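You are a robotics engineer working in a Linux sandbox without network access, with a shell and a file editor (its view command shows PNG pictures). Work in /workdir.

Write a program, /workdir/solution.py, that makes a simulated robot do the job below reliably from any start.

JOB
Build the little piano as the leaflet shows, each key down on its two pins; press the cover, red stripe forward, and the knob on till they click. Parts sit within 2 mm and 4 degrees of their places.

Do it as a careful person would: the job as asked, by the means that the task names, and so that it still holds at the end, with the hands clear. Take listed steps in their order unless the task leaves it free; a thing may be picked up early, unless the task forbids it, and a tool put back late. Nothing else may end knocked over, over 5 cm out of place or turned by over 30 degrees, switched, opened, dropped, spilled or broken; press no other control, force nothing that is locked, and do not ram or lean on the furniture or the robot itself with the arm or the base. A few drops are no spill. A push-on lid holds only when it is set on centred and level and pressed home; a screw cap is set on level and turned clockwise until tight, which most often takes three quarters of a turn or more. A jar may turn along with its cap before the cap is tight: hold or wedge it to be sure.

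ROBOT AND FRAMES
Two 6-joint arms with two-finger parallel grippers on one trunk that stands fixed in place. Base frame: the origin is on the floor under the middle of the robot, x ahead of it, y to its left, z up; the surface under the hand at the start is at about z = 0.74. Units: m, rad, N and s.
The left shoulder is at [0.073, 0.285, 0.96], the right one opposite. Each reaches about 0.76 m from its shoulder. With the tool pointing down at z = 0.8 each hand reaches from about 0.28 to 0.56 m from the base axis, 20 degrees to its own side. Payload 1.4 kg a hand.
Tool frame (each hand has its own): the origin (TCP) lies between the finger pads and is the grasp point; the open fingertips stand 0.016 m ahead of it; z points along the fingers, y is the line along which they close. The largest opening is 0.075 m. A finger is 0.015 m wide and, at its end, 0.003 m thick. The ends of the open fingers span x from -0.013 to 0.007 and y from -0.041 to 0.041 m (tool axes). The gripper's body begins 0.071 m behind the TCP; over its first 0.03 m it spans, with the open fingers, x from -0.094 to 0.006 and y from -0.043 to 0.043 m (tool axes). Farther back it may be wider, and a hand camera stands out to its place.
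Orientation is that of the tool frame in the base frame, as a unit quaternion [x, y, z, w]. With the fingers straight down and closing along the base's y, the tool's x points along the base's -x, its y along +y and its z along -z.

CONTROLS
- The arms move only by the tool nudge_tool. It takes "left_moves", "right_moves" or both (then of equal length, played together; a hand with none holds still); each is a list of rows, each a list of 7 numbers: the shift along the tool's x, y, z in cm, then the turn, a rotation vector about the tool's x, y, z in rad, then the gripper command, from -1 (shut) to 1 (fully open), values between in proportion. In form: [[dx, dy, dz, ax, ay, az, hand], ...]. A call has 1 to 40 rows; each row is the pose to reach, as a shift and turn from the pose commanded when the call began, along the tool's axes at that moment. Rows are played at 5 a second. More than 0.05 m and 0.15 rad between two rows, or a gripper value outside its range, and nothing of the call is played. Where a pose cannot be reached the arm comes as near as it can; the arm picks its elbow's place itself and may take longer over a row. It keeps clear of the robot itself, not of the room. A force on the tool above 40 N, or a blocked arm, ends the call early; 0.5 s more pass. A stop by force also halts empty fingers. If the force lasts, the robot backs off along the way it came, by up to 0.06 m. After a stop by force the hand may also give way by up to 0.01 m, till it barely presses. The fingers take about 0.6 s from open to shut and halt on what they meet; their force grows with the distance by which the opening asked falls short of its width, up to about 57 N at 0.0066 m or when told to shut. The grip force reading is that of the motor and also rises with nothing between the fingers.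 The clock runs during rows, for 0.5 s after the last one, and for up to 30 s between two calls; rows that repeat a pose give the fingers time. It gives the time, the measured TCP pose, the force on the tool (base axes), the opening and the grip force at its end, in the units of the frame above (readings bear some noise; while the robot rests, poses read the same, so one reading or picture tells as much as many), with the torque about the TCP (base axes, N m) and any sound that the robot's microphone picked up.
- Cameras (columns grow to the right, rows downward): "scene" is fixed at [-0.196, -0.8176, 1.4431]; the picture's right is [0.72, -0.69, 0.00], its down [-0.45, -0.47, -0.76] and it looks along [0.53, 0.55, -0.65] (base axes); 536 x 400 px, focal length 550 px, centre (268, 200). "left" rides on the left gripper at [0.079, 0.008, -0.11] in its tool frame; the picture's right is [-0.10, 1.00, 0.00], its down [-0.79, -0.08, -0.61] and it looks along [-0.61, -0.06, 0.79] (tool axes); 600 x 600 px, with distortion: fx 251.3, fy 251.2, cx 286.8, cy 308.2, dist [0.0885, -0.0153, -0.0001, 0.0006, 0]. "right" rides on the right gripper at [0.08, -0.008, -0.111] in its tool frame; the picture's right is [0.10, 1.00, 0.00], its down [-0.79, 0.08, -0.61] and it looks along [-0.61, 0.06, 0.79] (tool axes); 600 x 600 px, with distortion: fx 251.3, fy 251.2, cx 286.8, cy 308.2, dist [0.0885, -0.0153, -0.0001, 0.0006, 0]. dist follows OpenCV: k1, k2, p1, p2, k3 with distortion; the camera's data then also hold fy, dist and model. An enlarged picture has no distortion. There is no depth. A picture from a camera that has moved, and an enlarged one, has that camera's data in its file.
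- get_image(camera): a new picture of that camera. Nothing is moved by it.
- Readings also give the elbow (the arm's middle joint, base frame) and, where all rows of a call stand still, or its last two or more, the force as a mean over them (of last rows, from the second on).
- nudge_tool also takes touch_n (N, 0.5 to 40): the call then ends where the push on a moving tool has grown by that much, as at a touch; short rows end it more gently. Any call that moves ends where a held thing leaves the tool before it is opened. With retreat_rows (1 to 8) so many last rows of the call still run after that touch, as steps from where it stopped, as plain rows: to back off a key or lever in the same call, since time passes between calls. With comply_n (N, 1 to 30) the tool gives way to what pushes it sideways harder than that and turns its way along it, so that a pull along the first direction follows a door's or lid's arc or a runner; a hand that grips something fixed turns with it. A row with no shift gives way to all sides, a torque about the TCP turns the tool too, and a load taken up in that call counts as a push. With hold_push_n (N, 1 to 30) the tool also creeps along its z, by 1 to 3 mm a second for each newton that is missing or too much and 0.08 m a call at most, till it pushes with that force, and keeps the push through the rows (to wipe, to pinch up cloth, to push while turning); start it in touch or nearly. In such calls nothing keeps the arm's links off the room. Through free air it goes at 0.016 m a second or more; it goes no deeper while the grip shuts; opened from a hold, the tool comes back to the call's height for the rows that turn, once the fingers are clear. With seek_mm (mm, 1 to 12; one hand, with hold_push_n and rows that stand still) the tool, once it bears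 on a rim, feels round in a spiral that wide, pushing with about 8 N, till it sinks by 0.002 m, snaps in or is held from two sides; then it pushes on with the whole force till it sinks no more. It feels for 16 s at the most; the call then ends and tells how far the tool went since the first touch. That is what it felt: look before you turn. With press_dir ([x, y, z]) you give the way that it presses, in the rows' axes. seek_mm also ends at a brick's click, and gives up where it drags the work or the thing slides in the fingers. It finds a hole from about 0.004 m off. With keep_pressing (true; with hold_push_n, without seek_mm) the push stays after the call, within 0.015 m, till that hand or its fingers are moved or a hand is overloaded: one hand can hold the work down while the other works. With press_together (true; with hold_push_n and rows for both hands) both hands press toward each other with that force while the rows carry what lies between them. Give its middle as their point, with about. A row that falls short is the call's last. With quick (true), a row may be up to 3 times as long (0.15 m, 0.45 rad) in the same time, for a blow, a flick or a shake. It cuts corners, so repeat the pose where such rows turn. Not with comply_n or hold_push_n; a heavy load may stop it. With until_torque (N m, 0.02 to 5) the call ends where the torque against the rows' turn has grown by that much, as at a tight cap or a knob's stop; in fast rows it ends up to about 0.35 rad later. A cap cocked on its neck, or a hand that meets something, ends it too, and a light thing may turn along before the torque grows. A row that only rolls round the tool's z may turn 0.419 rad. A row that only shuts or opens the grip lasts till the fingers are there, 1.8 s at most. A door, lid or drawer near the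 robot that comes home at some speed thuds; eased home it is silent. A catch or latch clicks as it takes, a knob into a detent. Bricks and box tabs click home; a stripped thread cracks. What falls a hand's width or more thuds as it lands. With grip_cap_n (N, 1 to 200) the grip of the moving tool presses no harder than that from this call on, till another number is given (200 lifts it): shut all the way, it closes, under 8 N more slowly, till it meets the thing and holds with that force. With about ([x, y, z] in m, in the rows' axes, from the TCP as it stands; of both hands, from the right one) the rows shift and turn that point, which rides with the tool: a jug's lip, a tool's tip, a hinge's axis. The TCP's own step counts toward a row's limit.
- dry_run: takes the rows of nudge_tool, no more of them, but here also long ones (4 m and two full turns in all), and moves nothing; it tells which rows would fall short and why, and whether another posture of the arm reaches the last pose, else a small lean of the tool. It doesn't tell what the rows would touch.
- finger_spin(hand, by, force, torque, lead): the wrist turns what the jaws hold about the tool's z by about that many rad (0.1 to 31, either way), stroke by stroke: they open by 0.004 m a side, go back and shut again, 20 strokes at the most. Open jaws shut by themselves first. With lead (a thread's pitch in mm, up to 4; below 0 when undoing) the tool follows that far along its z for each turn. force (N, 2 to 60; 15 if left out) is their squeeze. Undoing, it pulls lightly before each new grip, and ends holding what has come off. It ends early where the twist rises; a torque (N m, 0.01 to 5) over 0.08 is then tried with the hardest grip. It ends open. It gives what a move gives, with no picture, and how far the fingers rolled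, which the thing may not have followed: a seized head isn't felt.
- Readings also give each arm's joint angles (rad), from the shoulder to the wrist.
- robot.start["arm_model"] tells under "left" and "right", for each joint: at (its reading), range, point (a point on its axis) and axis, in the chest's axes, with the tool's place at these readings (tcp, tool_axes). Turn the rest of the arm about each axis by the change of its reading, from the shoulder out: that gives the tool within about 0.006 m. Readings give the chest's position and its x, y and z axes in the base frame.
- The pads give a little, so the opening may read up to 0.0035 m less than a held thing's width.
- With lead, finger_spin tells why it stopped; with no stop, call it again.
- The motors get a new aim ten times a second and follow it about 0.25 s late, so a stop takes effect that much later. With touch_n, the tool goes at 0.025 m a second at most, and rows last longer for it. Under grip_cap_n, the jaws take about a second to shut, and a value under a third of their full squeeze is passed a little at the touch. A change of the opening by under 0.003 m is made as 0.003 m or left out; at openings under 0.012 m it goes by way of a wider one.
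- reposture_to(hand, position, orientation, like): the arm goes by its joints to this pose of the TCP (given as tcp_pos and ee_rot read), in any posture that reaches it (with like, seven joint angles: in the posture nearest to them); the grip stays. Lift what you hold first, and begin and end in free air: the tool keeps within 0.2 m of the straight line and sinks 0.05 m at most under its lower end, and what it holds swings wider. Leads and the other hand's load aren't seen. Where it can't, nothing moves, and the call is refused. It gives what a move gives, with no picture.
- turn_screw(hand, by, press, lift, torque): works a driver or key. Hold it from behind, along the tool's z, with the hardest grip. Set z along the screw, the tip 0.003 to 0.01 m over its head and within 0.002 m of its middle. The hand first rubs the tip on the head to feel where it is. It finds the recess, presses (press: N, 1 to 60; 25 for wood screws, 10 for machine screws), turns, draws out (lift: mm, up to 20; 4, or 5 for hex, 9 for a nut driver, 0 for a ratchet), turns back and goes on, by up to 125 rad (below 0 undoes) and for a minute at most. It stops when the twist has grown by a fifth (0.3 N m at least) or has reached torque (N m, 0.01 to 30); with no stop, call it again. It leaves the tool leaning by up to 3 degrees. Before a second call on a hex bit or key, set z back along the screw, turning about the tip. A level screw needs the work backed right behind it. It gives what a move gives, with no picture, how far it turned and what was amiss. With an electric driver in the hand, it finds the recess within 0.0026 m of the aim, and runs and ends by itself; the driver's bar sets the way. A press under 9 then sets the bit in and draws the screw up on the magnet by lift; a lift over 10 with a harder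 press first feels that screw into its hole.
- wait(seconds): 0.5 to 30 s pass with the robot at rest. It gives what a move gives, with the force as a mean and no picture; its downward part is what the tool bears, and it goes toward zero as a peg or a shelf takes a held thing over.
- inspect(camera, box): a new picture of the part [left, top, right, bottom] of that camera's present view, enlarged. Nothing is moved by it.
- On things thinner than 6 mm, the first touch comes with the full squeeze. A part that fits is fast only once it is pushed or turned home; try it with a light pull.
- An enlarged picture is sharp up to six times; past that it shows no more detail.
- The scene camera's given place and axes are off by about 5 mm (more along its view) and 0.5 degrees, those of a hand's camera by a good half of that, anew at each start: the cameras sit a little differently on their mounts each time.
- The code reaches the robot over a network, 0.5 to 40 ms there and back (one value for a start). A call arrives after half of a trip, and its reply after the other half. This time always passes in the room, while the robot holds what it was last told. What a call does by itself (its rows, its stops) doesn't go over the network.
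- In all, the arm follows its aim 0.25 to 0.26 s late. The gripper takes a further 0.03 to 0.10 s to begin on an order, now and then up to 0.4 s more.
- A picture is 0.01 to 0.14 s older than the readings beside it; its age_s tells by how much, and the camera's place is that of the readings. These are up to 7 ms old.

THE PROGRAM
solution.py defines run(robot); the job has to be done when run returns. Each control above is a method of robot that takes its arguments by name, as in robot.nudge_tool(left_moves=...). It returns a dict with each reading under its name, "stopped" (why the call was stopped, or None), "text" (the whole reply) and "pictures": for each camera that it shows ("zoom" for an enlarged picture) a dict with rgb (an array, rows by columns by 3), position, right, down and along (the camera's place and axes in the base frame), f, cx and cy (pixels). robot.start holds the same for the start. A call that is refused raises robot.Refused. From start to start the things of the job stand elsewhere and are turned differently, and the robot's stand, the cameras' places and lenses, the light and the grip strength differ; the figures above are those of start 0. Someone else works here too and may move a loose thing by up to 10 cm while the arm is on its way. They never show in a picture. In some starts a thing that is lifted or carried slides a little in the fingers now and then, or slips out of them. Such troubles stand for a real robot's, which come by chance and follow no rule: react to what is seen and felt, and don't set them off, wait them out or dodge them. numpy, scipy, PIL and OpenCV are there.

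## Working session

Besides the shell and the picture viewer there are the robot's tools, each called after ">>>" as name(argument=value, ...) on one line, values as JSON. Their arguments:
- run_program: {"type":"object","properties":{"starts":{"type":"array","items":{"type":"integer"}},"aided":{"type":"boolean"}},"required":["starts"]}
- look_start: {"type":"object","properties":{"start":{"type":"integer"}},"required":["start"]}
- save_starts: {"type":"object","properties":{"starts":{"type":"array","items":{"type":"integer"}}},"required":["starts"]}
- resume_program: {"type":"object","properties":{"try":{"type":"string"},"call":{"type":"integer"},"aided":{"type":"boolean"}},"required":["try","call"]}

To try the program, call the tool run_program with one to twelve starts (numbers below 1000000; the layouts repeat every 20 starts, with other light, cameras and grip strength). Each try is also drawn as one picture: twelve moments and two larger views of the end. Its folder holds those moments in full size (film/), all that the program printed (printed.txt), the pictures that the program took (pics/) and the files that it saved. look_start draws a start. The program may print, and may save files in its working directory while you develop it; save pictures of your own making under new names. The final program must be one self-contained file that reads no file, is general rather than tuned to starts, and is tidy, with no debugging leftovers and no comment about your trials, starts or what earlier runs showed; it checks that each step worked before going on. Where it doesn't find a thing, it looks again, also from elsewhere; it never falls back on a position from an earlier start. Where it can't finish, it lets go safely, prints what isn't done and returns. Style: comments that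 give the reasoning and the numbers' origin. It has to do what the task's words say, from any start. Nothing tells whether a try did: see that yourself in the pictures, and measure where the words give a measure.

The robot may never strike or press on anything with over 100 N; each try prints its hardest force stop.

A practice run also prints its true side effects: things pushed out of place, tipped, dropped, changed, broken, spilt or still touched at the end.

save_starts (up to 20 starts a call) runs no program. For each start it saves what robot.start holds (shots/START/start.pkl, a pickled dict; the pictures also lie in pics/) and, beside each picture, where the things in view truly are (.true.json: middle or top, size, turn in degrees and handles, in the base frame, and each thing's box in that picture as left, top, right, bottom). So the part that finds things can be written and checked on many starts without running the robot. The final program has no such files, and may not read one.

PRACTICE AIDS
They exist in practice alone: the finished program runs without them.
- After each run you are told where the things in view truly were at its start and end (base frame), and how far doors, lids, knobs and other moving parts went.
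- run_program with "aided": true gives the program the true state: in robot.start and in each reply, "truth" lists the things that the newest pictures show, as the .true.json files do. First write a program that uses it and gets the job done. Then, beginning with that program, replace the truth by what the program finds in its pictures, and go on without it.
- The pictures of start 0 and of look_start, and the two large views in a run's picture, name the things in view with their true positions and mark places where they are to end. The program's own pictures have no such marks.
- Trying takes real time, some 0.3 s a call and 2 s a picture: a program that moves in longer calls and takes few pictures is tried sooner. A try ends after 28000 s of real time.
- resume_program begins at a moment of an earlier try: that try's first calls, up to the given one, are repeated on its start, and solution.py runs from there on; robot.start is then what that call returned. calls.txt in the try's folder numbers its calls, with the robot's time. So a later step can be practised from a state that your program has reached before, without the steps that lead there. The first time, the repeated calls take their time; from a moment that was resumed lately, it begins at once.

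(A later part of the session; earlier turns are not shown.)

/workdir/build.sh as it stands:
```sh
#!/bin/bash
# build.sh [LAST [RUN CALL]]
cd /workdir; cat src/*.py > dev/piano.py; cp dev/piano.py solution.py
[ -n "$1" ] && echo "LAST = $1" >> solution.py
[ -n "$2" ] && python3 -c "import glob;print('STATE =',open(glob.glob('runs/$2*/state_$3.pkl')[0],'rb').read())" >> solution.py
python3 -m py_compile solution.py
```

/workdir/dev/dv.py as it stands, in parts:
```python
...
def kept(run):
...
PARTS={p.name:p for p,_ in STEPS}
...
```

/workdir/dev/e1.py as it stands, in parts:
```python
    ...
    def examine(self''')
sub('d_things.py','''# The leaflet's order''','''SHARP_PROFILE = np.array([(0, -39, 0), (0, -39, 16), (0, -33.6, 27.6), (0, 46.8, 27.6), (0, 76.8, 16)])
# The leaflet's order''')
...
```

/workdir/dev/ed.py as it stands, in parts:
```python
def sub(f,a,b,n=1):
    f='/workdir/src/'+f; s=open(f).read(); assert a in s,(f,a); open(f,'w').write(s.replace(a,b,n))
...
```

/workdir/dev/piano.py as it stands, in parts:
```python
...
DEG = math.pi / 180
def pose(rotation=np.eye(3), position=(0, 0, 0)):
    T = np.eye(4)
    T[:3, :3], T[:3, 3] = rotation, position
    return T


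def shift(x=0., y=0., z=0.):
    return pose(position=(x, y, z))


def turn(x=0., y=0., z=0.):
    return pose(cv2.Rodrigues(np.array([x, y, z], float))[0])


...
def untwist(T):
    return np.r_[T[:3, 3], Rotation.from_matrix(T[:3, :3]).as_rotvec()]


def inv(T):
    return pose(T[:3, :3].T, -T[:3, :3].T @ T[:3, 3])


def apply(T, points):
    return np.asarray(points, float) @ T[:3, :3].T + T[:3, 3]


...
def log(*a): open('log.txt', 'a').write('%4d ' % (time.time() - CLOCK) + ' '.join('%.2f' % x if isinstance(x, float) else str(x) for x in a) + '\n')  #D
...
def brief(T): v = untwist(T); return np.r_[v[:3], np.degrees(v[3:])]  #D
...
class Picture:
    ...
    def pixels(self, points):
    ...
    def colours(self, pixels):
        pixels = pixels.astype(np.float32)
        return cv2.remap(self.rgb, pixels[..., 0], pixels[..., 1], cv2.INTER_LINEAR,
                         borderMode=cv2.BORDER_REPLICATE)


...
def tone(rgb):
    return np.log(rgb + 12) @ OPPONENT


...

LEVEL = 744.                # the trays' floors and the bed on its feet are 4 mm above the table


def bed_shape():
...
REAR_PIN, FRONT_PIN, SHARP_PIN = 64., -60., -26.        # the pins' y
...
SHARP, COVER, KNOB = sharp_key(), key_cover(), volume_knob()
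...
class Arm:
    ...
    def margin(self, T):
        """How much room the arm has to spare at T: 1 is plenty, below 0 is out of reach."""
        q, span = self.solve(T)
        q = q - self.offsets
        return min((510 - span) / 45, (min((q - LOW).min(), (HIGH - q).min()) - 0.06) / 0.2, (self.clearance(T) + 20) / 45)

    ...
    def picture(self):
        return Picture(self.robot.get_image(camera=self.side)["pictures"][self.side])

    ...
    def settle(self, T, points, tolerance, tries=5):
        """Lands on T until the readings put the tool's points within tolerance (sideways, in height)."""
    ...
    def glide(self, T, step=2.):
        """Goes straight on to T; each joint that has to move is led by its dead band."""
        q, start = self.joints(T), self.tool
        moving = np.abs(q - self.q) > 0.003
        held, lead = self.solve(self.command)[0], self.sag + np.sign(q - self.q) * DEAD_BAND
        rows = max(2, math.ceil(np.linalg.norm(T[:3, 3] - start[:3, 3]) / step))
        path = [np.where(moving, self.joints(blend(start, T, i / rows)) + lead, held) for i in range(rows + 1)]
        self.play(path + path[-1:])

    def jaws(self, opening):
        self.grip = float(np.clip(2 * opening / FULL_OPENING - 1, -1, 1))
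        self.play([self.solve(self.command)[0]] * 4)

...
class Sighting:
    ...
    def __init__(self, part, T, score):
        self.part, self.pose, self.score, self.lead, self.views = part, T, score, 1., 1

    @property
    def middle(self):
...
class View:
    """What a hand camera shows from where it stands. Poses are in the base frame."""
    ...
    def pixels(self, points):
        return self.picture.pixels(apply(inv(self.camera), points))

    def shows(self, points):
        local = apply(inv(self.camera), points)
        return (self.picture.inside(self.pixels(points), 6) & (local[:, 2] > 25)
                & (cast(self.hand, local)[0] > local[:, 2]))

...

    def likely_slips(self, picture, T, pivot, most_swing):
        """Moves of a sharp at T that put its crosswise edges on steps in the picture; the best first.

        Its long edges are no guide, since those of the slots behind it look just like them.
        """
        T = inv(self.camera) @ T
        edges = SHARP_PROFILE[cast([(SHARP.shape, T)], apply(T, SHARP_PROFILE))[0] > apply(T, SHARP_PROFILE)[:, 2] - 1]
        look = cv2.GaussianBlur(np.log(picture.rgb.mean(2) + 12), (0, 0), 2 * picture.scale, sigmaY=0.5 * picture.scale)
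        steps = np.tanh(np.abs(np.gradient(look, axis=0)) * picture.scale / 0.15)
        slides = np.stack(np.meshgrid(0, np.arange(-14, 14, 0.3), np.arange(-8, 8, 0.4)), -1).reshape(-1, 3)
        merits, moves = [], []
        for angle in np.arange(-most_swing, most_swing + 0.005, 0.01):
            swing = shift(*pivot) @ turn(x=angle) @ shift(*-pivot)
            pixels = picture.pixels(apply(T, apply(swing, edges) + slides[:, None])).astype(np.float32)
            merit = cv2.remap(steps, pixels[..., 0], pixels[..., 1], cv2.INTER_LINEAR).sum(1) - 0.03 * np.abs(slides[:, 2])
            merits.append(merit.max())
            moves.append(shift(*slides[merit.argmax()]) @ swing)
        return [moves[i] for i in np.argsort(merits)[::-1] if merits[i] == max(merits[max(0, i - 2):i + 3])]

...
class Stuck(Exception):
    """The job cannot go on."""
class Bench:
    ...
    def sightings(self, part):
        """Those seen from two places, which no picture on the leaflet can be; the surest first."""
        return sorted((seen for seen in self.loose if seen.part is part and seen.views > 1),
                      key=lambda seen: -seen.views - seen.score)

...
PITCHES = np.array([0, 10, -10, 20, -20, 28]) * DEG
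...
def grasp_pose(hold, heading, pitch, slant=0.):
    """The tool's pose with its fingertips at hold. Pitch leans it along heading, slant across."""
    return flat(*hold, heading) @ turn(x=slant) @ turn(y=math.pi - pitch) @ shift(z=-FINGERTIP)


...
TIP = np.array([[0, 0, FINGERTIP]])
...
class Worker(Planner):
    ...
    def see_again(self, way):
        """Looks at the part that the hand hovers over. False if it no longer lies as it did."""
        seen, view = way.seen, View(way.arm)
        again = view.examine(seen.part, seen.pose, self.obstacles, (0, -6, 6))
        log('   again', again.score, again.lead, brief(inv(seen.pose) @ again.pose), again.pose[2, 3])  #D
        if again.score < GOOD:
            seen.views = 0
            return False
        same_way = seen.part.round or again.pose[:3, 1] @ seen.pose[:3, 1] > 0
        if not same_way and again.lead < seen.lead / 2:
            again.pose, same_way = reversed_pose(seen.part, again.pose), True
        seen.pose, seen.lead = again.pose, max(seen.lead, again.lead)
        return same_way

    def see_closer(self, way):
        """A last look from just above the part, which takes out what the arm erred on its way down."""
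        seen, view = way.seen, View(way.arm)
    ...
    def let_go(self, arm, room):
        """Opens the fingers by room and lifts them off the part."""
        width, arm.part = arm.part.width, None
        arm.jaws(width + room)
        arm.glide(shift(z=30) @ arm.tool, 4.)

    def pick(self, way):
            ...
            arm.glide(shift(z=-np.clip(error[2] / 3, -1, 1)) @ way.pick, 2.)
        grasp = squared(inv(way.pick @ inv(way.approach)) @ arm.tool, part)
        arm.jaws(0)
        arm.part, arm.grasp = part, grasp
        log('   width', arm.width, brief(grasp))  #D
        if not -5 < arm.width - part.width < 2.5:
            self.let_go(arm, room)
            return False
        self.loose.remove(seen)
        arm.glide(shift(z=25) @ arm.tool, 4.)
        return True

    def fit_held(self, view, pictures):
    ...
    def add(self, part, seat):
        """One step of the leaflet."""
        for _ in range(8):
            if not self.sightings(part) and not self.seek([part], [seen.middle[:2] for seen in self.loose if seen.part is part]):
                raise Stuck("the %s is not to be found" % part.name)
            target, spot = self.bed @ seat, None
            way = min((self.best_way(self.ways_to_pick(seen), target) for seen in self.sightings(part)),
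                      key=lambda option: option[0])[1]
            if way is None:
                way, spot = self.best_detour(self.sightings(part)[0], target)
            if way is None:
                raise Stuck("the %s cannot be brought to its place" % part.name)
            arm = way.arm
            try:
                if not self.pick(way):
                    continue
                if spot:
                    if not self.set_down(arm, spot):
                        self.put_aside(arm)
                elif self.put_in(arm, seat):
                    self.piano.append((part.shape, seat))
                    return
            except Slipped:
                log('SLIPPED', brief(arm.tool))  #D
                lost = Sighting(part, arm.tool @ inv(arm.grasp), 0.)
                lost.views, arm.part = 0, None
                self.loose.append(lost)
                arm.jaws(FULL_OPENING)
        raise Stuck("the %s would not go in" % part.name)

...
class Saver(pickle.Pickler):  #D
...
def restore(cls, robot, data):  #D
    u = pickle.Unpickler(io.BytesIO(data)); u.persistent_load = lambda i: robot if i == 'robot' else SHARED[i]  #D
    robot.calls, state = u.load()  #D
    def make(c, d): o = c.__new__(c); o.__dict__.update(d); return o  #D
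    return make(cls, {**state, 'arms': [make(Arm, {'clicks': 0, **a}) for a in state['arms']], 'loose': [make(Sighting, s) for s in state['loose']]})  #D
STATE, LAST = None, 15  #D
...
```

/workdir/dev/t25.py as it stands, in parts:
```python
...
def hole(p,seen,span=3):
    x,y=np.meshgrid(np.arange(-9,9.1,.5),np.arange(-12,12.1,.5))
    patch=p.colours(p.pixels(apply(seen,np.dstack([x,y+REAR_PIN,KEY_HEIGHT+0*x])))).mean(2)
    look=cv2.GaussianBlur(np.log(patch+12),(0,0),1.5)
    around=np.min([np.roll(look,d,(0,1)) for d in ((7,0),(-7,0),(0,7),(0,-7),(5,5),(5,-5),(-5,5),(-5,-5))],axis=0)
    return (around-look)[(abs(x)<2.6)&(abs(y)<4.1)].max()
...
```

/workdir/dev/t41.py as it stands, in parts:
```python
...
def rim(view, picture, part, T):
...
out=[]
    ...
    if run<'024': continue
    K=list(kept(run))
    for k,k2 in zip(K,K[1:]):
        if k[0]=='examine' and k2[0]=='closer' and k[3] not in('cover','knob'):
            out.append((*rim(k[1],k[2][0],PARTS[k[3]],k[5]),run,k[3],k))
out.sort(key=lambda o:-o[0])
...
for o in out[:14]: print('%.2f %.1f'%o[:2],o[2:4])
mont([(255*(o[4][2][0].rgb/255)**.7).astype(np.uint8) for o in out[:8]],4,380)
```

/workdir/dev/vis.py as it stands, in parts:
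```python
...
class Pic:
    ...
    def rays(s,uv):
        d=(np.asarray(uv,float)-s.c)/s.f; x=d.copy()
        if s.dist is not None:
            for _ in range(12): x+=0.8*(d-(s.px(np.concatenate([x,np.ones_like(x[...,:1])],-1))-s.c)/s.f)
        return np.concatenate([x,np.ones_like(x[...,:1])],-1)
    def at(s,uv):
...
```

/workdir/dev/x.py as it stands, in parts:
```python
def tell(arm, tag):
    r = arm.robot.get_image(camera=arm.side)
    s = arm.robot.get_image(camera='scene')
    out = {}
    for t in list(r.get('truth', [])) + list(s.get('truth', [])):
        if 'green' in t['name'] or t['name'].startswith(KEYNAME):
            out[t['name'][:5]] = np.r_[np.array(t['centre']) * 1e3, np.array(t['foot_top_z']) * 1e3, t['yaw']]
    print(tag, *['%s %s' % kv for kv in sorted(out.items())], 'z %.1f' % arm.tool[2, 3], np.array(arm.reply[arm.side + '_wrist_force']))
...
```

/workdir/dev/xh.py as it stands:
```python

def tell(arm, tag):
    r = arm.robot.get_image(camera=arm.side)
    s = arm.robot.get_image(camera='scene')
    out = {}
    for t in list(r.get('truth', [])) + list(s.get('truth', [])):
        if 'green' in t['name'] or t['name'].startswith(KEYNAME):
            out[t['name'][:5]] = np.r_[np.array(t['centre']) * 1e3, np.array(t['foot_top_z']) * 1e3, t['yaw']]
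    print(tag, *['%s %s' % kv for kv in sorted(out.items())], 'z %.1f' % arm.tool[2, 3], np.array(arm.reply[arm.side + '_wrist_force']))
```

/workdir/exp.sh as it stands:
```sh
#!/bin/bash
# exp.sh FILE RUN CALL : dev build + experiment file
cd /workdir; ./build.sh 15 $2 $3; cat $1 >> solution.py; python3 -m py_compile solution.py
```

View /workdir/view/a.png

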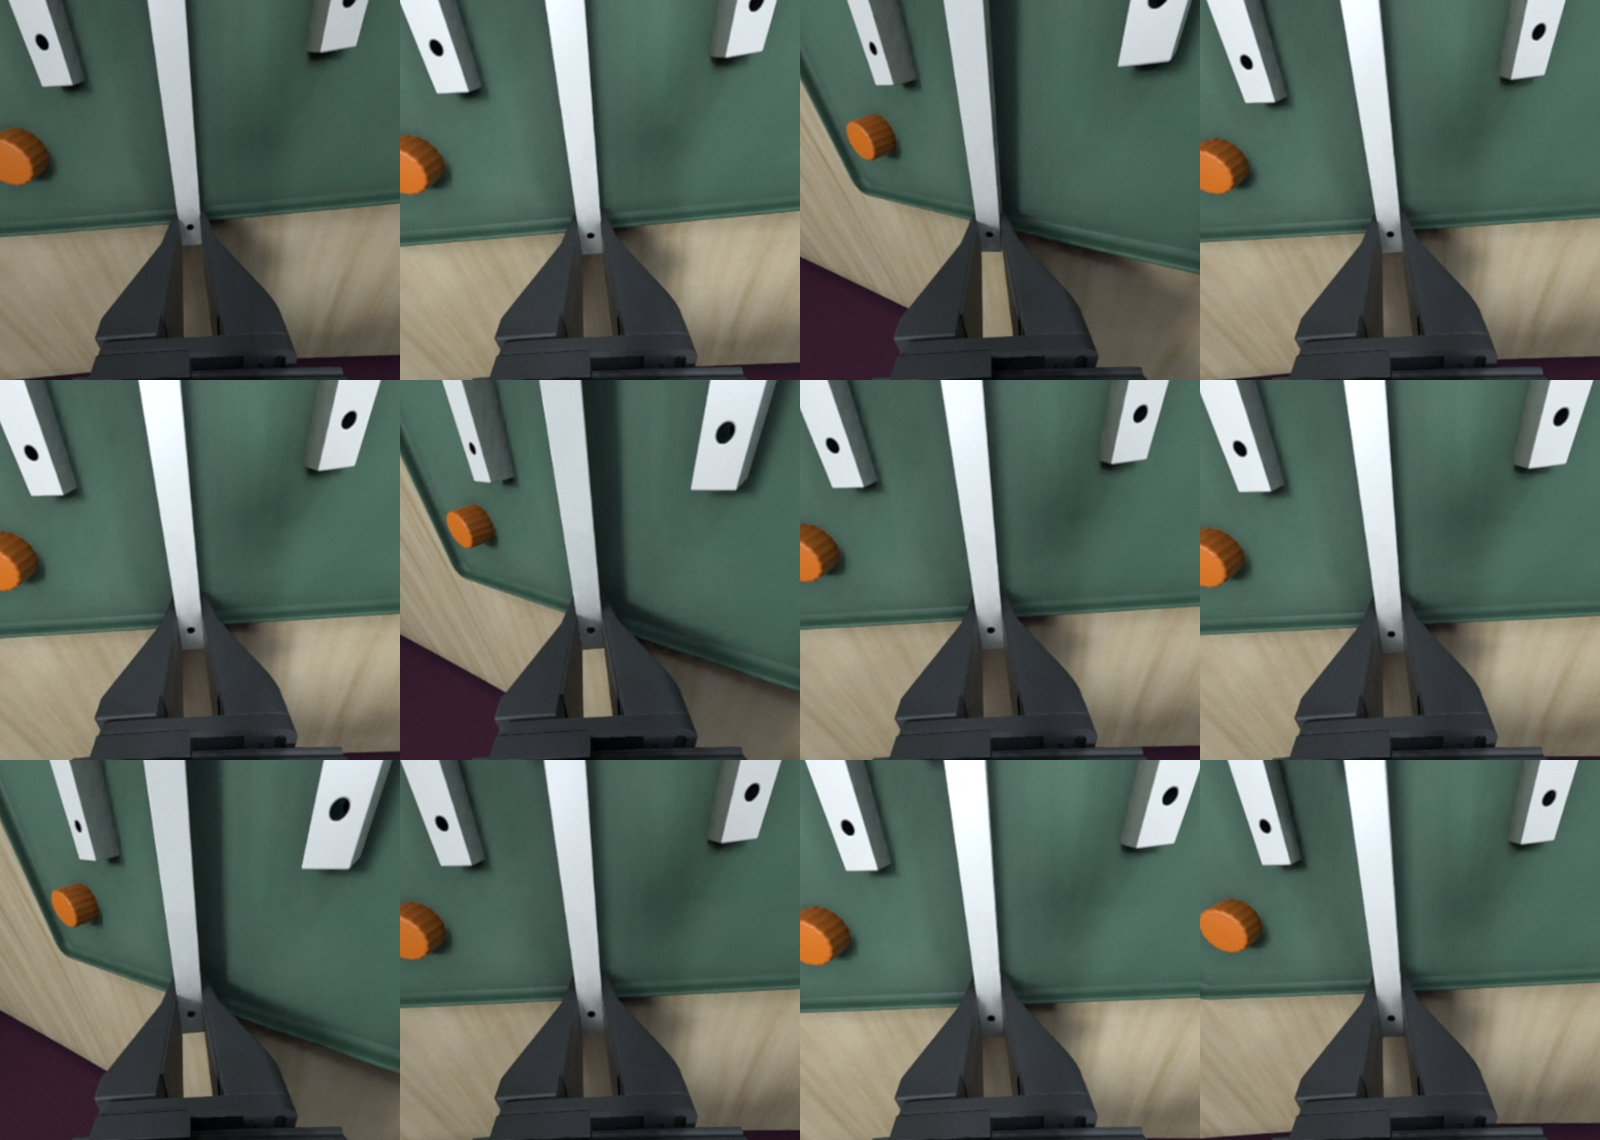

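```bash
cd /workdir/dev; python3 - <<'E'
s=open('t41.py').read()
s=s.replace("""    K=list(kept(run))
    for k,k2 in zip(K,K[1:]):
        if k[0]=='examine' and k2[0]=='closer' and k[3] not in('cover','knob'):
            out.append((*rim(k[1],k[2][0],PARTS[k[3]],k[5]),run,k[3],k))""","""    k=['']
    for k2 in kept(run):
        if k[0]=='examine' and k2[0]=='closer' and k[3] not in('cover','knob'):
            out.append((*rim(k[1],k[2][0],PARTS[k[3]],k[5]),run,k[3],k[2][0].rgb.astype(np.uint8)))
        k=k2""").replace("o[4][2][0].rgb","o[4]")
open('t41.py','w').write(s)
E
python3 t41.py
```

```text
161
0.38 58.0 ('031_start32', 'D')
0.34 59.5 ('031_start32', 'D')
0.29 64.5 ('031_start26', 'F')
0.16 76.0 ('031_start27', 'B')
0.13 70.0 ('031_start30', 'sharp')
0.08 61.0 ('031_start27', 'D')
0.08 69.0 ('031_start24', 'sharp')
0.08 70.0 ('031_start27', 'sharp')
0.08 70.5 ('031_start24', 'sharp')
0.08 70.0 ('031_start27', 'sharp')
0.08 68.5 ('028_start43', 'sharp')
0.07 72.0 ('028_start43', 'sharp')
0.07 71.0 ('031_start27', 'sharp')
0.07 70.0 ('031_start21', 'sharp')
```

View /workdir/view/a.png

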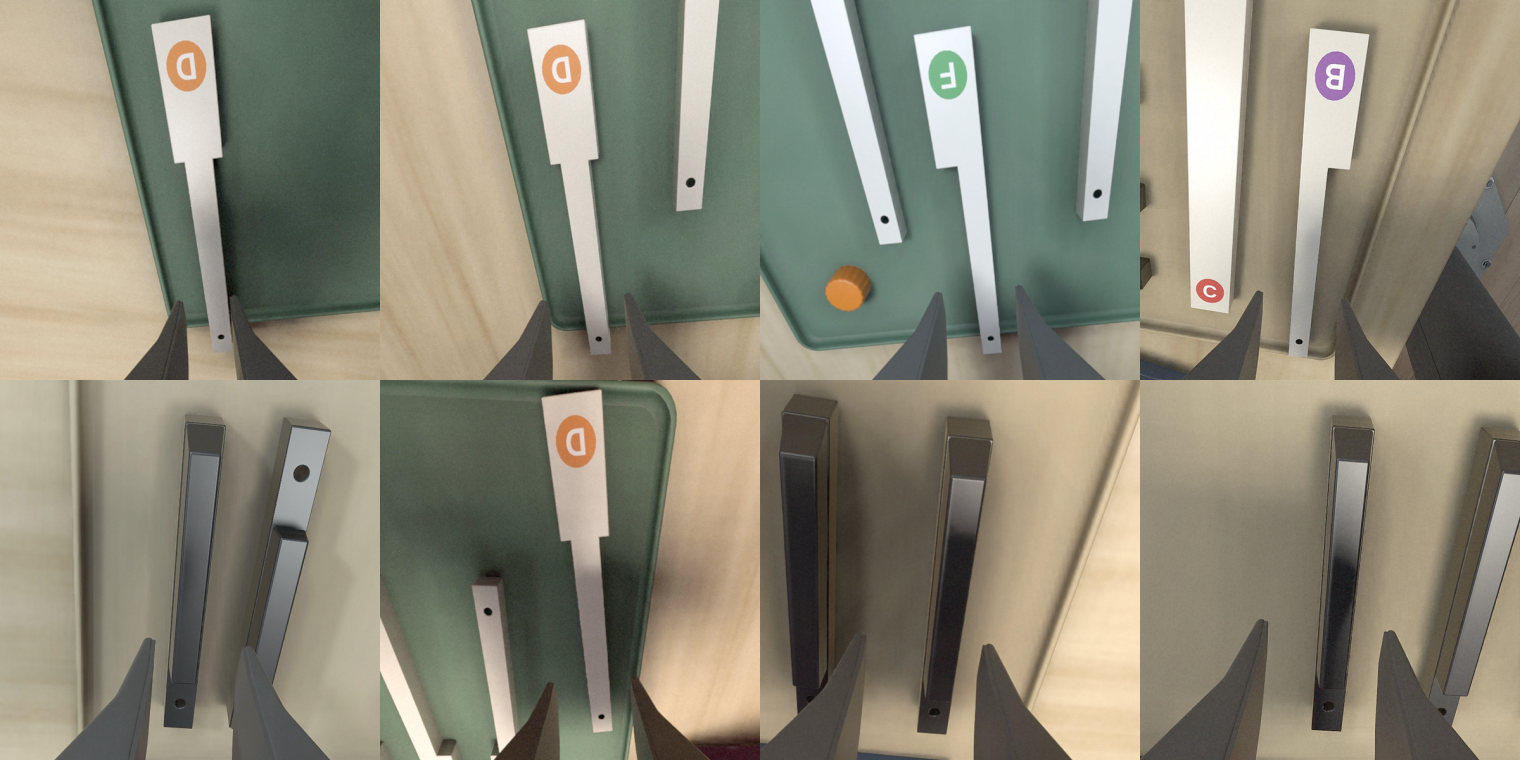

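```bash
cd /workdir/dev; python3 - <<'E'
from ed import *
sub('f_look','''    def likely_slips(self''','''    def rim_steps(self, part, T, reach):
        """The colour steps along a key at T, around its rear hole, up to reach to its left and right."""
        x, y = np.meshgrid(np.arange(part.width / 2 + 2.5, reach), REAR_PIN + np.arange(-12, 7, 0.5))
        steps = []
        for side in (-1, 1):
            points = apply(T, np.dstack([side * x, y, RIM + 0 * x]))
            look = tone(self.picture.colours(self.pixels(points)))
            clear = cv2.erode(self.shows(points.reshape(-1, 3)).reshape(x.shape).astype(np.uint8), np.ones((9, 5)))
            steps.append(((look[6:] - look[:-6]) * clear[3:-3, :, None]).sum(1) / (clear[3:-3].sum(1)[:, None] + 1))
        return steps

    def rim_contrast(self, part, T):
        """How clearly one line runs in under a key's rear hole and out on its other side."""
        left, right = self.rim_steps(part, T, 30)
        return math.sqrt(max(0., *((left * np.roll(right, k, 0)).sum(1).max() for k in range(-4, 5))))

    def likely_slips(self''')
sub('f_look','''self.part, self.pose, self.score, self.lead, self.views = part, T, score, 1., 1
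''','''self.part, self.pose, self.score, self.lead, self.views = part, T, score, 1., 1
        self.rim, self.prised = 0., 0       # the contrast of a tray's rim under it; how often it was prised off that
''')
sub('d_things','''above the table
''','''above the table
RIM = 7.                    # how far a tray's rim reaches up into a key that is wedged on it
''')
sub('e_arm','''        rows = max(2, math.ceil(np.linalg.norm(T[:3, 3] - start[:3, 3]) / step))
''','''        way = untwist(inv(start) @ T)
        rows = math.ceil(max(2, np.linalg.norm(way[:3]) / step, np.linalg.norm(way[3:]) / 0.025))
''')
sub('i_work','''        seen.pose, seen.lead = again.pose, max(seen.lead, again.lead)
''','''        seen.pose, seen.lead = again.pose, max(seen.lead, again.lead)
        if seen.part not in (COVER, KNOB):
            seen.rim = view.rim_contrast(seen.part, seen.pose)
            log('   rim', seen.rim)  #D
''')
sub('i_work','''        self.loose.remove(seen)
        arm.glide(shift(z=25) @ arm.tool, 4.)
        return True
''','''        gripped = arm.tool
        arm.glide(shift(z=25) @ gripped, 4.)
        if self.tray_hangs(way):
            arm.glide(gripped, 4.)
            self.let_go(arm, room)
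            self.prise(way, gripped @ inv(grasp))
            return False
        self.loose.remove(seen)
        return True

    def tray_hangs(self, way):
        """Whether a rim that ran under the key's rear hole is still there now that the key is lifted."""
        arm, seen = way.arm, way.seen
        if seen.rim < 0.11 or seen.prised > 4:      # shadows alone stay below 0.1
            return False
        steps = View(arm).rim_steps(seen.part, arm.tool @ inv(arm.grasp), 55)
        log('   hangs', seen.rim, np.linalg.norm(steps, axis=2).max(1) * 100)  #D
        return np.linalg.norm(steps, axis=2).max() > 0.6 * seen.rim

    def prise(self, way, T):
        """Works a key at T up off the rim that is wedged in its rear hole.

        The fingertips stand on the rim and grip it there. Rolled about one of them, it comes up
        by about 3 mm, and the tray feels no pull.
        """
        arm, part = way.arm, way.seen.part

        def rolled(tool, side, angle):
            pivot = pose(T[:3, :3], apply(tool, TIP)[0]) @ shift(side * (part.width / 2 + 3))
            return pivot @ turn(y=side * angle) @ inv(pivot) @ tool

        options = product([T @ grasp_pose((0, REAR_PIN, RIM), 90 * DEG, pitch) for pitch in PITCHES[:3]], (-1, 1))
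        tool, side = max(options, key=lambda option: min(0.7, *(arm.margin(rolled(*option, angle)) for angle in (0, 0.6))))
        log('   prise', brief(inv(T) @ tool), side, [round(arm.margin(rolled(tool, side, a)), 2) for a in (0, 0.6)])  #D
        arm.settle(shift(z=17) @ tool, TIP, (1.5, 3), 3)
        arm.glide(shift(z=-7) @ tool, 3.)
        arm.jaws(0)
        arm.part, tool = part, arm.tool
        log('   on rim', apply(inv(T) @ tool, TIP), arm.width)  #D
        for angle, height in ((0.2, -4), (0.4, -4), (0.6, -4), (0.6, 6), (0.4, 6), (0.2, 6), (0, 6), (0, 2)):
            arm.glide(shift(z=height) @ rolled(tool, side, angle))
        self.let_go(arm, 9)
        way.seen.prised += 1
''')
sub('i_work','''        for _ in range(8):
            if not self.sightings(part) and''','''        for _ in range(12):
            if not self.sightings(part) and''')
sub('y_dev',"[make(Sighting, s) for","[make(Sighting, {'rim': 0., 'prised': 0, **s}) for")
E
cat ed.py; cd ..; ./build.sh 4 031_start26 204
```

```text
def sub(f,a,b,n=1):
    f='/workdir/src/'+f; s=open(f).read(); assert a in s,(f,a); open(f,'w').write(s.replace(a,b,n))
def between(f,a,b,new):
    f='/workdir/src/'+f; s=open(f).read(); i=s.index(a); j=s.index(b,i) if b else len(s); open(f,'w').write(s[:i]+new+s[j:])Traceback (most recent call last):
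  File "<stdin>", line 2, in <module>
  File "/workdir/dev/ed.py", line 2, in sub
    f='/workdir/src/'+f; s=open(f).read(); assert a in s,(f,a); open(f,'w').write(s.replace(a,b,n))
                           ~~~~^^^
FileNotFoundError: [Errno 2] No such file or directory: '/workdir/src/f_look'
```

```bash
cd /workdir/dev; sed -i "s|f='/workdir/src/'+f;|f='/workdir/src/'+f.replace('.py','')+'.py';|" ed.py; python3 - <<'E'
from ed import *
sub('f_look','''    def likely_slips(self''','''    def rim_steps(self, part, T, reach):
        """The colour steps along a key at T, around its rear hole, up to reach to its left and right."""
        x, y = np.meshgrid(np.arange(part.width / 2 + 2.5, reach), REAR_PIN + np.arange(-12, 7, 0.5))
        steps = []
        for side in (-1, 1):
            points = apply(T, np.dstack([side * x, y, RIM + 0 * x]))
            look = tone(self.picture.colours(self.pixels(points)))
            clear = cv2.erode(self.shows(points.reshape(-1, 3)).reshape(x.shape).astype(np.uint8), np.ones((9, 5)))
            steps.append(((look[6:] - look[:-6]) * clear[3:-3, :, None]).sum(1) / (clear[3:-3].sum(1)[:, None] + 1))
        return steps

    def rim_contrast(self, part, T):
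        """How clearly one line runs in under a key's rear hole and out on its other side."""
        left, right = self.rim_steps(part, T, 30)
        return math.sqrt(max(0., *((left * np.roll(right, k, 0)).sum(1).max() for k in range(-4, 5))))

    def likely_slips(self''')
sub('f_look','''self.part, self.pose, self.score, self.lead, self.views = part, T, score, 1., 1
''','''self.part, self.pose, self.score, self.lead, self.views = part, T, score, 1., 1
        self.rim, self.prised = 0., 0       # the contrast of a tray's rim under it; how often it was prised off that
''')
sub('d_things','''above the table
''','''above the table
RIM = 7.                    # how far a tray's rim reaches up into a key that is wedged on it
''')
sub('e_arm','''        rows = max(2, math.ceil(np.linalg.norm(T[:3, 3] - start[:3, 3]) / step))
''','''        way = untwist(inv(start) @ T)
        rows = math.ceil(max(2, np.linalg.norm(way[:3]) / step, np.linalg.norm(way[3:]) / 0.025))
''')
sub('i_work','''        seen.pose, seen.lead = again.pose, max(seen.lead, again.lead)
''','''        seen.pose, seen.lead = again.pose, max(seen.lead, again.lead)
        if seen.part not in (COVER, KNOB):
            seen.rim = view.rim_contrast(seen.part, seen.pose)
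            log('   rim', seen.rim)  #D
''')
sub('i_work','''        self.loose.remove(seen)
        arm.glide(shift(z=25) @ arm.tool, 4.)
        return True
''','''        gripped = arm.tool
        arm.glide(shift(z=25) @ gripped, 4.)
        if self.tray_hangs(way):
            arm.glide(gripped, 4.)
            self.let_go(arm, room)
            self.prise(way, gripped @ inv(grasp))
            return False
        self.loose.remove(seen)
        return True

    def tray_hangs(self, way):
        """Whether a rim that ran under the key's rear hole is still there now that the key is lifted."""
        arm, seen = way.arm, way.seen
        if seen.rim < 0.11 or seen.prised > 4:      # shadows alone stay below 0.1
            return False
        steps = View(arm).rim_steps(seen.part, arm.tool @ inv(arm.grasp), 55)
        log('   hangs', seen.rim, np.linalg.norm(steps, axis=2).max(1) * 100)  #D
        return np.linalg.norm(steps, axis=2).max() > 0.6 * seen.rim

    def prise(self, way, T):
        """Works a key at T up off the rim that is wedged in its rear hole.

        The fingertips stand on the rim and grip it there. Rolled about one of them, it comes up
        by about 3 mm, and the tray feels no pull.
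        """
        arm, part = way.arm, way.seen.part

        def rolled(tool, side, angle):
            pivot = pose(T[:3, :3], apply(tool, TIP)[0]) @ shift(side * (part.width / 2 + 3))
            return pivot @ turn(y=side * angle) @ inv(pivot) @ tool

        options = product([T @ grasp_pose((0, REAR_PIN, RIM), 90 * DEG, pitch) for pitch in PITCHES[:3]], (-1, 1))
        tool, side = max(options, key=lambda option: min(0.7, *(arm.margin(rolled(*option, angle)) for angle in (0, 0.6))))
        log('   prise', brief(inv(T) @ tool), side, [round(arm.margin(rolled(tool, side, a)), 2) for a in (0, 0.6)])  #D
        arm.settle(shift(z=17) @ tool, TIP, (1.5, 3), 3)
        arm.glide(shift(z=-7) @ tool, 3.)
        arm.jaws(0)
        tool = arm.tool
        arm.part, arm.grasp = part, inv(T) @ tool
        log('   on rim', apply(inv(T) @ tool, TIP), arm.width)  #D
        for angle, height in ((0.2, -4), (0.4, -4), (0.6, -4), (0.6, 6), (0.4, 6), (0.2, 6), (0, 6), (0, 2)):
            arm.glide(shift(z=height) @ rolled(tool, side, angle))
        self.let_go(arm, 9)
        way.seen.prised += 1
''')
sub('i_work','''        for _ in range(8):
            if not self.sightings(part) and''','''        for _ in range(12):
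            if not self.sightings(part) and''')
sub('y_dev',"[make(Sighting, s) for","[make(Sighting, {'rim': 0., 'prised': 0, **s}) for")
E
cd ..; ./build.sh 4 031_start26 204
```

```text
(no output)
```

>>> resume_program(try="031_start26", call=204)

```text
start 26: the program ran to its end; ended at 496 s after 128 calls; force stops 0; side effects: none; picture: runs/037_start26/film.png
truly, at the start (base frame, m): key bed middle [0.335, 0.064, 0.765], turned -84.0 degrees; c note key middle [0.274, 0.35, 0.752], turned -4.0 degrees; sharp key middle [0.385, -0.138, 0.758], turned 73.0 degrees; d note key middle [0.482, 0.34, 0.752], turned -2.0 degrees; sharp key middle [0.362, -0.194, 0.758], turned -91.0 degrees; e note key middle [0.222, 0.352, 0.752], turned -2.0 degrees; f note key middle [0.394, 0.427, 0.753], turned -3.0 degrees; sharp key middle [0.381, -0.245, 0.758], turned -92.0 degrees; g note key middle [0.326, 0.347, 0.752], turned -3.0 degrees; sharp key middle [0.362, -0.286, 0.758], turned -92.0 degrees; a note key middle [0.43, 0.342, 0.752], turned -4.0 degrees; sharp key middle [0.362, -0.332, 0.758], turned -89.0 degrees; b note key middle [0.215, -0.22, 0.752], turned 179.0 degrees; top c note key middle [0.271, -0.272, 0.752], turned 180.0 degrees; key cover middle [0.475, -0.24, 0.754], turned -90.0 degrees; volume knob middle [0.474, 0.45, 0.753], turned 73.0 degrees
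truly, at the end (base frame, m): key bed middle [0.335, 0.064, 0.765], turned -84.0 degrees; c note key middle [0.321, 0.129, 0.767], turned -83.0 degrees; sharp key middle [0.385, -0.138, 0.758], turned 73.0 degrees; d note key middle [0.324, 0.105, 0.767], turned -84.0 degrees; sharp key middle [0.362, -0.194, 0.758], turned -91.0 degrees; e note key middle [0.327, 0.082, 0.767], turned -83.0 degrees; f note key middle [0.329, 0.059, 0.767], turned -84.0 degrees; sharp key middle [0.381, -0.245, 0.758], turned -92.0 degrees; g note key middle [0.325, 0.368, 0.752], turned -3.0 degrees; sharp key middle [0.362, -0.286, 0.758], turned -92.0 degrees; a note key middle [0.428, 0.361, 0.752], turned -4.0 degrees; sharp key middle [0.362, -0.332, 0.758], turned -89.0 degrees; b note key middle [0.215, -0.22, 0.752], turned 179.0 degrees; top c note key middle [0.271, -0.272, 0.752], turned 180.0 degrees; key cover middle [0.475, -0.24, 0.754], turned -90.0 degrees; volume knob middle [0.472, 0.469, 0.753], turned 72.0 degrees
built
```

```bash
cd /workdir; grep -v "land\|bed \[" runs/037*/log.txt | cut -c1-200; ./build.sh 2 031_start32 161
```

```text
   0 CHECKPOINT 204 F
   0 pick F left back0 pitch0 slant0 cost0.0 room 18.28
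   3    again 0.93 1.00 [-2.9  1.3 -2.2  0.3  0.2  0.2] 742.76
   3    rim 0.27
   5    closer 0.93 [ 0.9 -1.6 -0.7  0.2  0.  -0.3]
   6    at pick [-0.6 -0.3 -0.2]
   7    width 11.30 [   0.     4.7   25.3  127.2 -127.2    0.2]
   9    hangs 0.27 [30.8  9. ]
  12    prise [  -0.    64.    23.  -127.3  127.3    0. ] -1 [2.29, np.float64(3.59)]
  15    on rim [[-0.6 63.7  7.3]] 11.80
  33 pick F left back0 pitch0 slant0 cost0.0 room 20.00
  36    again 0.87 1.00 [-0.6  8.1  2.9 -0.4 -0.2 -0.3] 745.04
  36    rim 0.25
  38    closer 0.76 [-0.3 -0.2 -0.4  0.2  0.   0. ]
  38    at pick [ 0.1  0.8 -0.1]
  39    width 11.60 [   0.     5.9   25.4  127.3 -127.3    0. ]
  42    hangs 0.25 [29.2 17.6]
  44    prise [   0.    64.    23.  -127.3  127.3    0. ] -1 [2.17, np.float64(3.6)]
  48    on rim [[-0.3 64.1  5.1]] 11.90
  68 pick F left back0 pitch0 slant0 cost0.0 room 20.00
  71    again 0.82 1.00 [ 3.3 10.   0.5  1.6 -0.8 -0.9] 745.19
  71    rim 0.28
  73    closer 0.79 [ 0.4 -0.1 -0.2  0.3 -0.4  0. ]
  74    at pick [-0.3  0.8  0.2]
  75    width 11.30 [   0.     5.7   25.7 -127.2  127.2    0.1]
  77    hangs 0.28 [29.8 17.7]
  80    prise [  -0.    64.    23.  -127.3  127.3    0. ] -1 [2.14, np.float64(3.7)]
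  85    on rim [[-0.1 63.4  2.8]] 11.80
 104 pick F left back0 pitch0 slant0 cost0.0 room 18.02
 107    again 0.80 1.00 [ 1.3  0.4  1.2  1.5 -0.9  0.4] 746.26
 107    rim 0.29
 110    closer 0.75 [-0.2 -0.  -0.6  0.   0.  -0.1]
 111    at pick [-0.  -0.6 -0.5]
 111    width 11.30 [   0.     4.4   25.   127.2 -127.2    0.1]
 113    hangs 0.29 [3.3 1.9]
 117    held [81.5 72.1] [177.9  34.4] [-0.3 -0.   0.6 -0.2  0.8  0.4]
 117    hold [81.5 72.1] [177.9  34.4] [-0.3 -0.   0.6 -0.2  0.8  0.4]
 117   holes [-0.6 -2.  47.3  2.1 -1.8 45.2]
 121    held [76.7 77.3] [136.4  39.6] [ 0.2  0.  -0.2 -0.1  1.1 -0.3]
 121    hold [76.7 77.3] [136.4  39.6] [ 0.2  0.  -0.2 -0.1  1.1 -0.3]
 121   holes [-0.5  1.1 24.  -0.7  1.1 24.3]
 129    held [84.4 77.5] [168.9  40.2] [ 0.2  0.  -0.2  0.1 -0.5 -0. ]
 129    hold [84.4 77.5] [168.9  40.2] [ 0.2  0.  -0.2  0.1 -0.5 -0. ]
 129   holes [ 0.3  0.7 25.1  0.4  0.7 24.9]
 138    held [80.8 77.4] [190.1  40. ] [ 0.  -0.   0.1 -0.  -0.3 -0. ]
 138    hold [80.8 77.4] [190.1  40. ] [ 0.  -0.   0.1 -0.  -0.3 -0. ]
 138   holes [ 0.2  0.3 24.9  0.5  0.3 25.1]
 140    glide 8.09 [-0.3  0.5  9.  -0.3  0.5  9.1] [0.6, 0.2, 0.2]
 142    held [89.3 92.5] [166.   65.8] [ 0.1 -0.  -0.   0.  -0.2 -0. ]
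 142    hold [89.3 92.5] [166.   65.8] [ 0.1 -0.  -0.   0.  -0.2 -0. ]
 142   holes [-0.3  0.4  9.  -0.2  0.4  9. ]
 146   felt 0.73 0 [1.2, 1.3, 6.7]
```

>>> resume_program(try="031_start32", call=161)

```text
start 32: the program ran to its end; ended at 406 s after 127 calls; force stops 0; side effects: none; picture: runs/038_start32/film.png
truly, at the start (base frame, m): key bed middle [0.401, 0.019, 0.765], turned -88.0 degrees; c note key middle [0.32, 0.288, 0.752], turned -1.0 degrees; sharp key middle [0.419, -0.212, 0.758], turned -93.0 degrees; d note key middle [0.533, 0.377, 0.753], turned 0.0 degrees; sharp key middle [0.415, -0.258, 0.758], turned -96.0 degrees; e note key middle [0.268, 0.288, 0.752], turned 1.0 degrees; f note key middle [0.424, 0.288, 0.752], turned 2.0 degrees; sharp key middle [0.411, -0.304, 0.758], turned -95.0 degrees; g note key middle [0.372, 0.288, 0.752], turned 0.0 degrees; sharp key middle [0.407, -0.35, 0.758], turned -97.0 degrees; a note key middle [0.476, 0.288, 0.752], turned -1.0 degrees; sharp key middle [0.403, -0.395, 0.758], turned -94.0 degrees; b note key middle [0.266, -0.272, 0.752], turned 174.0 degrees; top c note key middle [0.317, -0.276, 0.752], turned 176.0 degrees; key cover middle [0.523, -0.313, 0.754], turned -95.0 degrees; volume knob middle [0.414, 0.42, 0.753], turned 81.0 degrees
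truly, at the end (base frame, m): key bed middle [0.365, -0.004, 0.765], turned -89.0 degrees; c note key middle [0.358, 0.063, 0.767], turned -89.0 degrees; sharp key middle [0.419, -0.212, 0.758], turned -93.0 degrees; d note key middle [0.358, 0.039, 0.767], turned -89.0 degrees; sharp key middle [0.415, -0.258, 0.758], turned -96.0 degrees; e note key middle [0.265, 0.291, 0.752], turned 1.0 degrees; f note key middle [0.421, 0.292, 0.752], turned 2.0 degrees; sharp key middle [0.411, -0.304, 0.758], turned -95.0 degrees; g note key middle [0.369, 0.292, 0.752], turned 0.0 degrees; sharp key middle [0.407, -0.35, 0.758], turned -97.0 degrees; a note key middle [0.473, 0.292, 0.752], turned -1.0 degrees; sharp key middle [0.403, -0.395, 0.758], turned -94.0 degrees; b note key middle [0.266, -0.272, 0.752], turned 174.0 degrees; top c note key middle [0.317, -0.276, 0.752], turned 176.0 degrees; key cover middle [0.523, -0.313, 0.754], turned -95.0 degrees; volume knob middle [0.41, 0.423, 0.753], turned 82.0 degrees
built
```

```bash
cd /workdir; grep -v "land\|bed \[" runs/038*/log.txt | cut -c1-200
```

```text
  61 CHECKPOINT 161 D
  61 pick D left back0 pitch0 slant0 cost0.0 room 20.00
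  64    again 0.91 1.00 [ 1.5 -1.5 -1.7  1.2 -0.6  0.8] 740.65
  64    rim 0.36
  66    closer 0.78 [ 0.2 -2.   0.  -0.  -0.  -0.2]
  66    at pick [1.  0.4 2.2]
  67    at pick [4.6 0.8 2.9]
  69    width 12.50 [   0.     4.2   17.3 -127.3  127.3    0. ]
  71    hangs 0.36 [40.8 15.2]
  73    prise [  -0.    64.    23.  -127.3  127.3    0. ] -1 [0.83, 3.81]
  76    on rim [[-2.4 64.9  7.4]] 12.30
  91 pick D left back0 pitch0 slant0 cost0.0 room 20.00
  93    again 0.89 1.00 [-3.8  1.7  3.4 -0.2  0.6  0.6] 743.95
  93    rim 0.36
  95    closer 0.88 [-0.8 -0.7 -1.5  0.1 -0.1 -0.1]
  95    at pick [-0.8 -0.1 -0.4]
  96    width 12.50 [   0.     4.8   20.6 -127.1  127.1    0.3]
  98    hangs 0.36 [41.5  3.5]
  99    prise [  -0.    64.    23.  -127.3  127.3    0. ] -1 [0.87, 3.85]
 102    on rim [[-0.  64.5  5.7]] 12.50
 119 pick D left back0 pitch0 slant0 cost0.0 room 20.00
 121    again 0.91 1.00 [ 3.2  2.2  3.3  0.2 -1.  -0.5] 745.80
 121    rim 0.42
 123    closer 0.93 [-0.4 -0.4 -1.5  0.1 -0.2 -0.1]
 124    at pick [-0.5  0.7 -0.4]
 125    width 12.30 [   0.     5.6   20.6 -127.1  127.1    0.3]
 127    hangs 0.42 [42.3  2.4]
 130    prise [   0.    64.    23.  -127.3  127.3    0. ] -1 [0.89, 3.84]
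 133    on rim [[-0.7 63.7  4.3]] 12.50
 154 pick D left back0 pitch0 slant0 cost0.0 room 20.00
 157    again 0.83 1.00 [ 0.7  5.   2.2  2.7  0.1 -1. ] 746.60
 157    rim 0.50
 159    closer 0.73 [-0.2 -2.7 -1.9  0.1  0.  -0.3]
 159    at pick [-0.6  0.3 -0.7]
 160    width 12.00 [   0.     5.3   20.3  127.2 -127.2    0.1]
 162    hangs 0.50 [3.3 2.4]
 167    held [68.4 67.5] [115.6  33.8] [ 0.4 -0.3  1.5 -0.2 -0.2 -0.3]
 167    hold [68.4 67.5] [115.6  33.8] [ 0.4 -0.3  1.5 -0.2 -0.2 -0.3]
 167   holes [-4.5 -1.3 35.3 -2.5 -1.2 37.3]
 172    held [71.3 67.5] [125.4  33.8] [ 0.1 -0.   0.1 -0.  -0.2  0.1]
 172    hold [71.3 67.5] [125.4  33.8] [ 0.1 -0.   0.1 -0.  -0.2  0.1]
 172   holes [ 0.5  0.8 25.9  0.5  0.8 25.9]
 174    held [70.7 67.5] [119.5  33.8] [ 0.  -0.   0.  -0.  -0.1  0. ]
 174    hold [70.7 67.5] [119.5  33.8] [ 0.  -0.   0.  -0.  -0.1  0. ]
 174   holes [-0.1 -0.1 24.4  0.1 -0.1 24.7]
 176    glide 0.00 [ 0.1 -0.4  0.5  0.3 -0.4  0.7] [0.1, 0.6, 2.2]
 177    held [85.7 86.6] [191.5  48.1] [ 0.   0.2 -0.3  0.1 -0.   0. ]
 177    hold [85.7 86.6] [191.5  48.1] [ 0.   0.2 -0.3  0.1 -0.   0. ]
 177   holes [0.1 0.  0.3 0.2 0.  0.2]
 180   felt 0.25 0 [0.2, 1.1, 5.0]
```

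```bash
cd /workdir; cat dev/xh.py > dev/x.py; cat >> dev/x.py <<'E'
KEYNAME = 'f note'
_g = Arm.glide
def g(self, T, step=2.):
    _g(self, T, step)
    if self.part: tell(self, '%s' % (apply(self.tool, TIP) - apply(T, TIP))[0])
Arm.glide = g
_p = Worker.prise
def p(self, way, T):
    _p(self, way, T); tell(way.arm, 'done'); raise Stuck('x')
Worker.prise = p
E
./exp.sh dev/x.py 031_start26 204
```

```text
(no output)
```

>>> resume_program(try="031_start26", call=204, aided=true)

```text
start 26: the program ran to its end; ended at 334 s after 54 calls; force stops 0; side effects: none; picture: runs/039_start26/film.png
truly, at the start (base frame, m): key bed middle [0.335, 0.064, 0.765], turned -84.0 degrees; c note key middle [0.274, 0.35, 0.752], turned -4.0 degrees; sharp key middle [0.385, -0.138, 0.758], turned 73.0 degrees; d note key middle [0.482, 0.34, 0.752], turned -2.0 degrees; sharp key middle [0.362, -0.194, 0.758], turned -91.0 degrees; e note key middle [0.222, 0.352, 0.752], turned -2.0 degrees; f note key middle [0.394, 0.427, 0.753], turned -3.0 degrees; sharp key middle [0.381, -0.245, 0.758], turned -92.0 degrees; g note key middle [0.326, 0.347, 0.752], turned -3.0 degrees; sharp key middle [0.362, -0.286, 0.758], turned -92.0 degrees; a note key middle [0.43, 0.342, 0.752], turned -4.0 degrees; sharp key middle [0.362, -0.332, 0.758], turned -89.0 degrees; b note key middle [0.215, -0.22, 0.752], turned 179.0 degrees; top c note key middle [0.271, -0.272, 0.752], turned 180.0 degrees; key cover middle [0.475, -0.24, 0.754], turned -90.0 degrees; volume knob middle [0.474, 0.45, 0.753], turned 73.0 degrees
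truly, at the end (base frame, m): key bed middle [0.335, 0.064, 0.765], turned -84.0 degrees; sharp key middle [0.385, -0.138, 0.758], turned 73.0 degrees; sharp key middle [0.362, -0.194, 0.758], turned -91.0 degrees; e note key middle [0.327, 0.082, 0.767], turned -83.0 degrees; f note key middle [0.396, 0.436, 0.755], turned -3.0 degrees; sharp key middle [0.381, -0.245, 0.758], turned -92.0 degrees; g note key middle [0.326, 0.356, 0.752], turned -3.0 degrees; sharp key middle [0.362, -0.286, 0.758], turned -92.0 degrees; a note key middle [0.43, 0.35, 0.752], turned -4.0 degrees; sharp key middle [0.362, -0.332, 0.758], turned -89.0 degrees; b note key middle [0.215, -0.22, 0.752], turned 179.0 degrees; top c note key middle [0.271, -0.272, 0.752], turned 180.0 degrees; key cover middle [0.475, -0.24, 0.754], turned -90.0 degrees; volume knob middle [0.476, 0.458, 0.753], turned 72.0 degrees; green key tray middle [0.354, 0.377, 0.746], turned -93.0 degrees; beige key tray middle [0.348, -0.24, 0.746], turned -90.0 degrees
[-1.2  5.1 -9. ] f not [394. 434. 767. 756. 778.  -3.] green [353. 375. 755. 740. 770. -93.] z 783.7 [-0.4  0.3 -5.7]
[0.1 1.1 0.1] f not [394. 429. 753. 744. 761.  -3.] green [352. 370. 746. 740. 752. -93.] z 767.8 [-0.1  1.6  3.8]
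[-2.4  3.9  3.6] f not [392. 431. 754. 745. 763.  -2.] green [351. 371. 746. 740. 752. -92.] z 767.4 [3.5 2.5 0.1]
[-4.7  6.4  3.1] f not [389. 433. 756. 745. 767.  -2.] green [350. 373. 746. 740. 752. -92.] z 767.9 [1.7 0.5 2.6]
[-4.7  6.9  2.9] f not [388. 433. 757. 745. 769.  -2.] green [349. 373. 746. 740. 752. -92.] z 767.8 [1.9 0.  0.5]
[-5.   7.  -6.4] f not [388. 433. 757. 745. 769.  -2.] green [349. 373. 746. 740. 752. -92.] z 768.5 [ 1.7  0.4 -4. ]
[-5.6  4.1 -4.5] f not [388. 433. 756. 744. 768.  -2.] green [349. 373. 746. 740. 752. -92.] z 770.2 [-3.8 -0.5 -0.4]
[-0.   5.3 -2.6] f not [394. 435. 755. 744. 767.  -3.] green [353. 376. 746. 740. 752. -93.] z 771.0 [-2.1  0.9 -0.1]
[ 1.7  4.9 -0.3] f not [396. 436. 754. 744. 765.  -3.] green [354. 377. 746. 740. 752. -93.] z 771.8 [-2.3  0.2 -0.7]
[2.3 4.9 3.5] f not [396. 436. 755. 745. 765.  -3.] green [354. 377. 746. 740. 752. -93.] z 771.7 [-3.7  1.1  1.9]
done f not [396. 436. 755. 746. 765.  -3.] green [354. 377. 746. 740. 752. -93.] z 800.5 [ 0.2 -0.5 -1.2]
x 3
```

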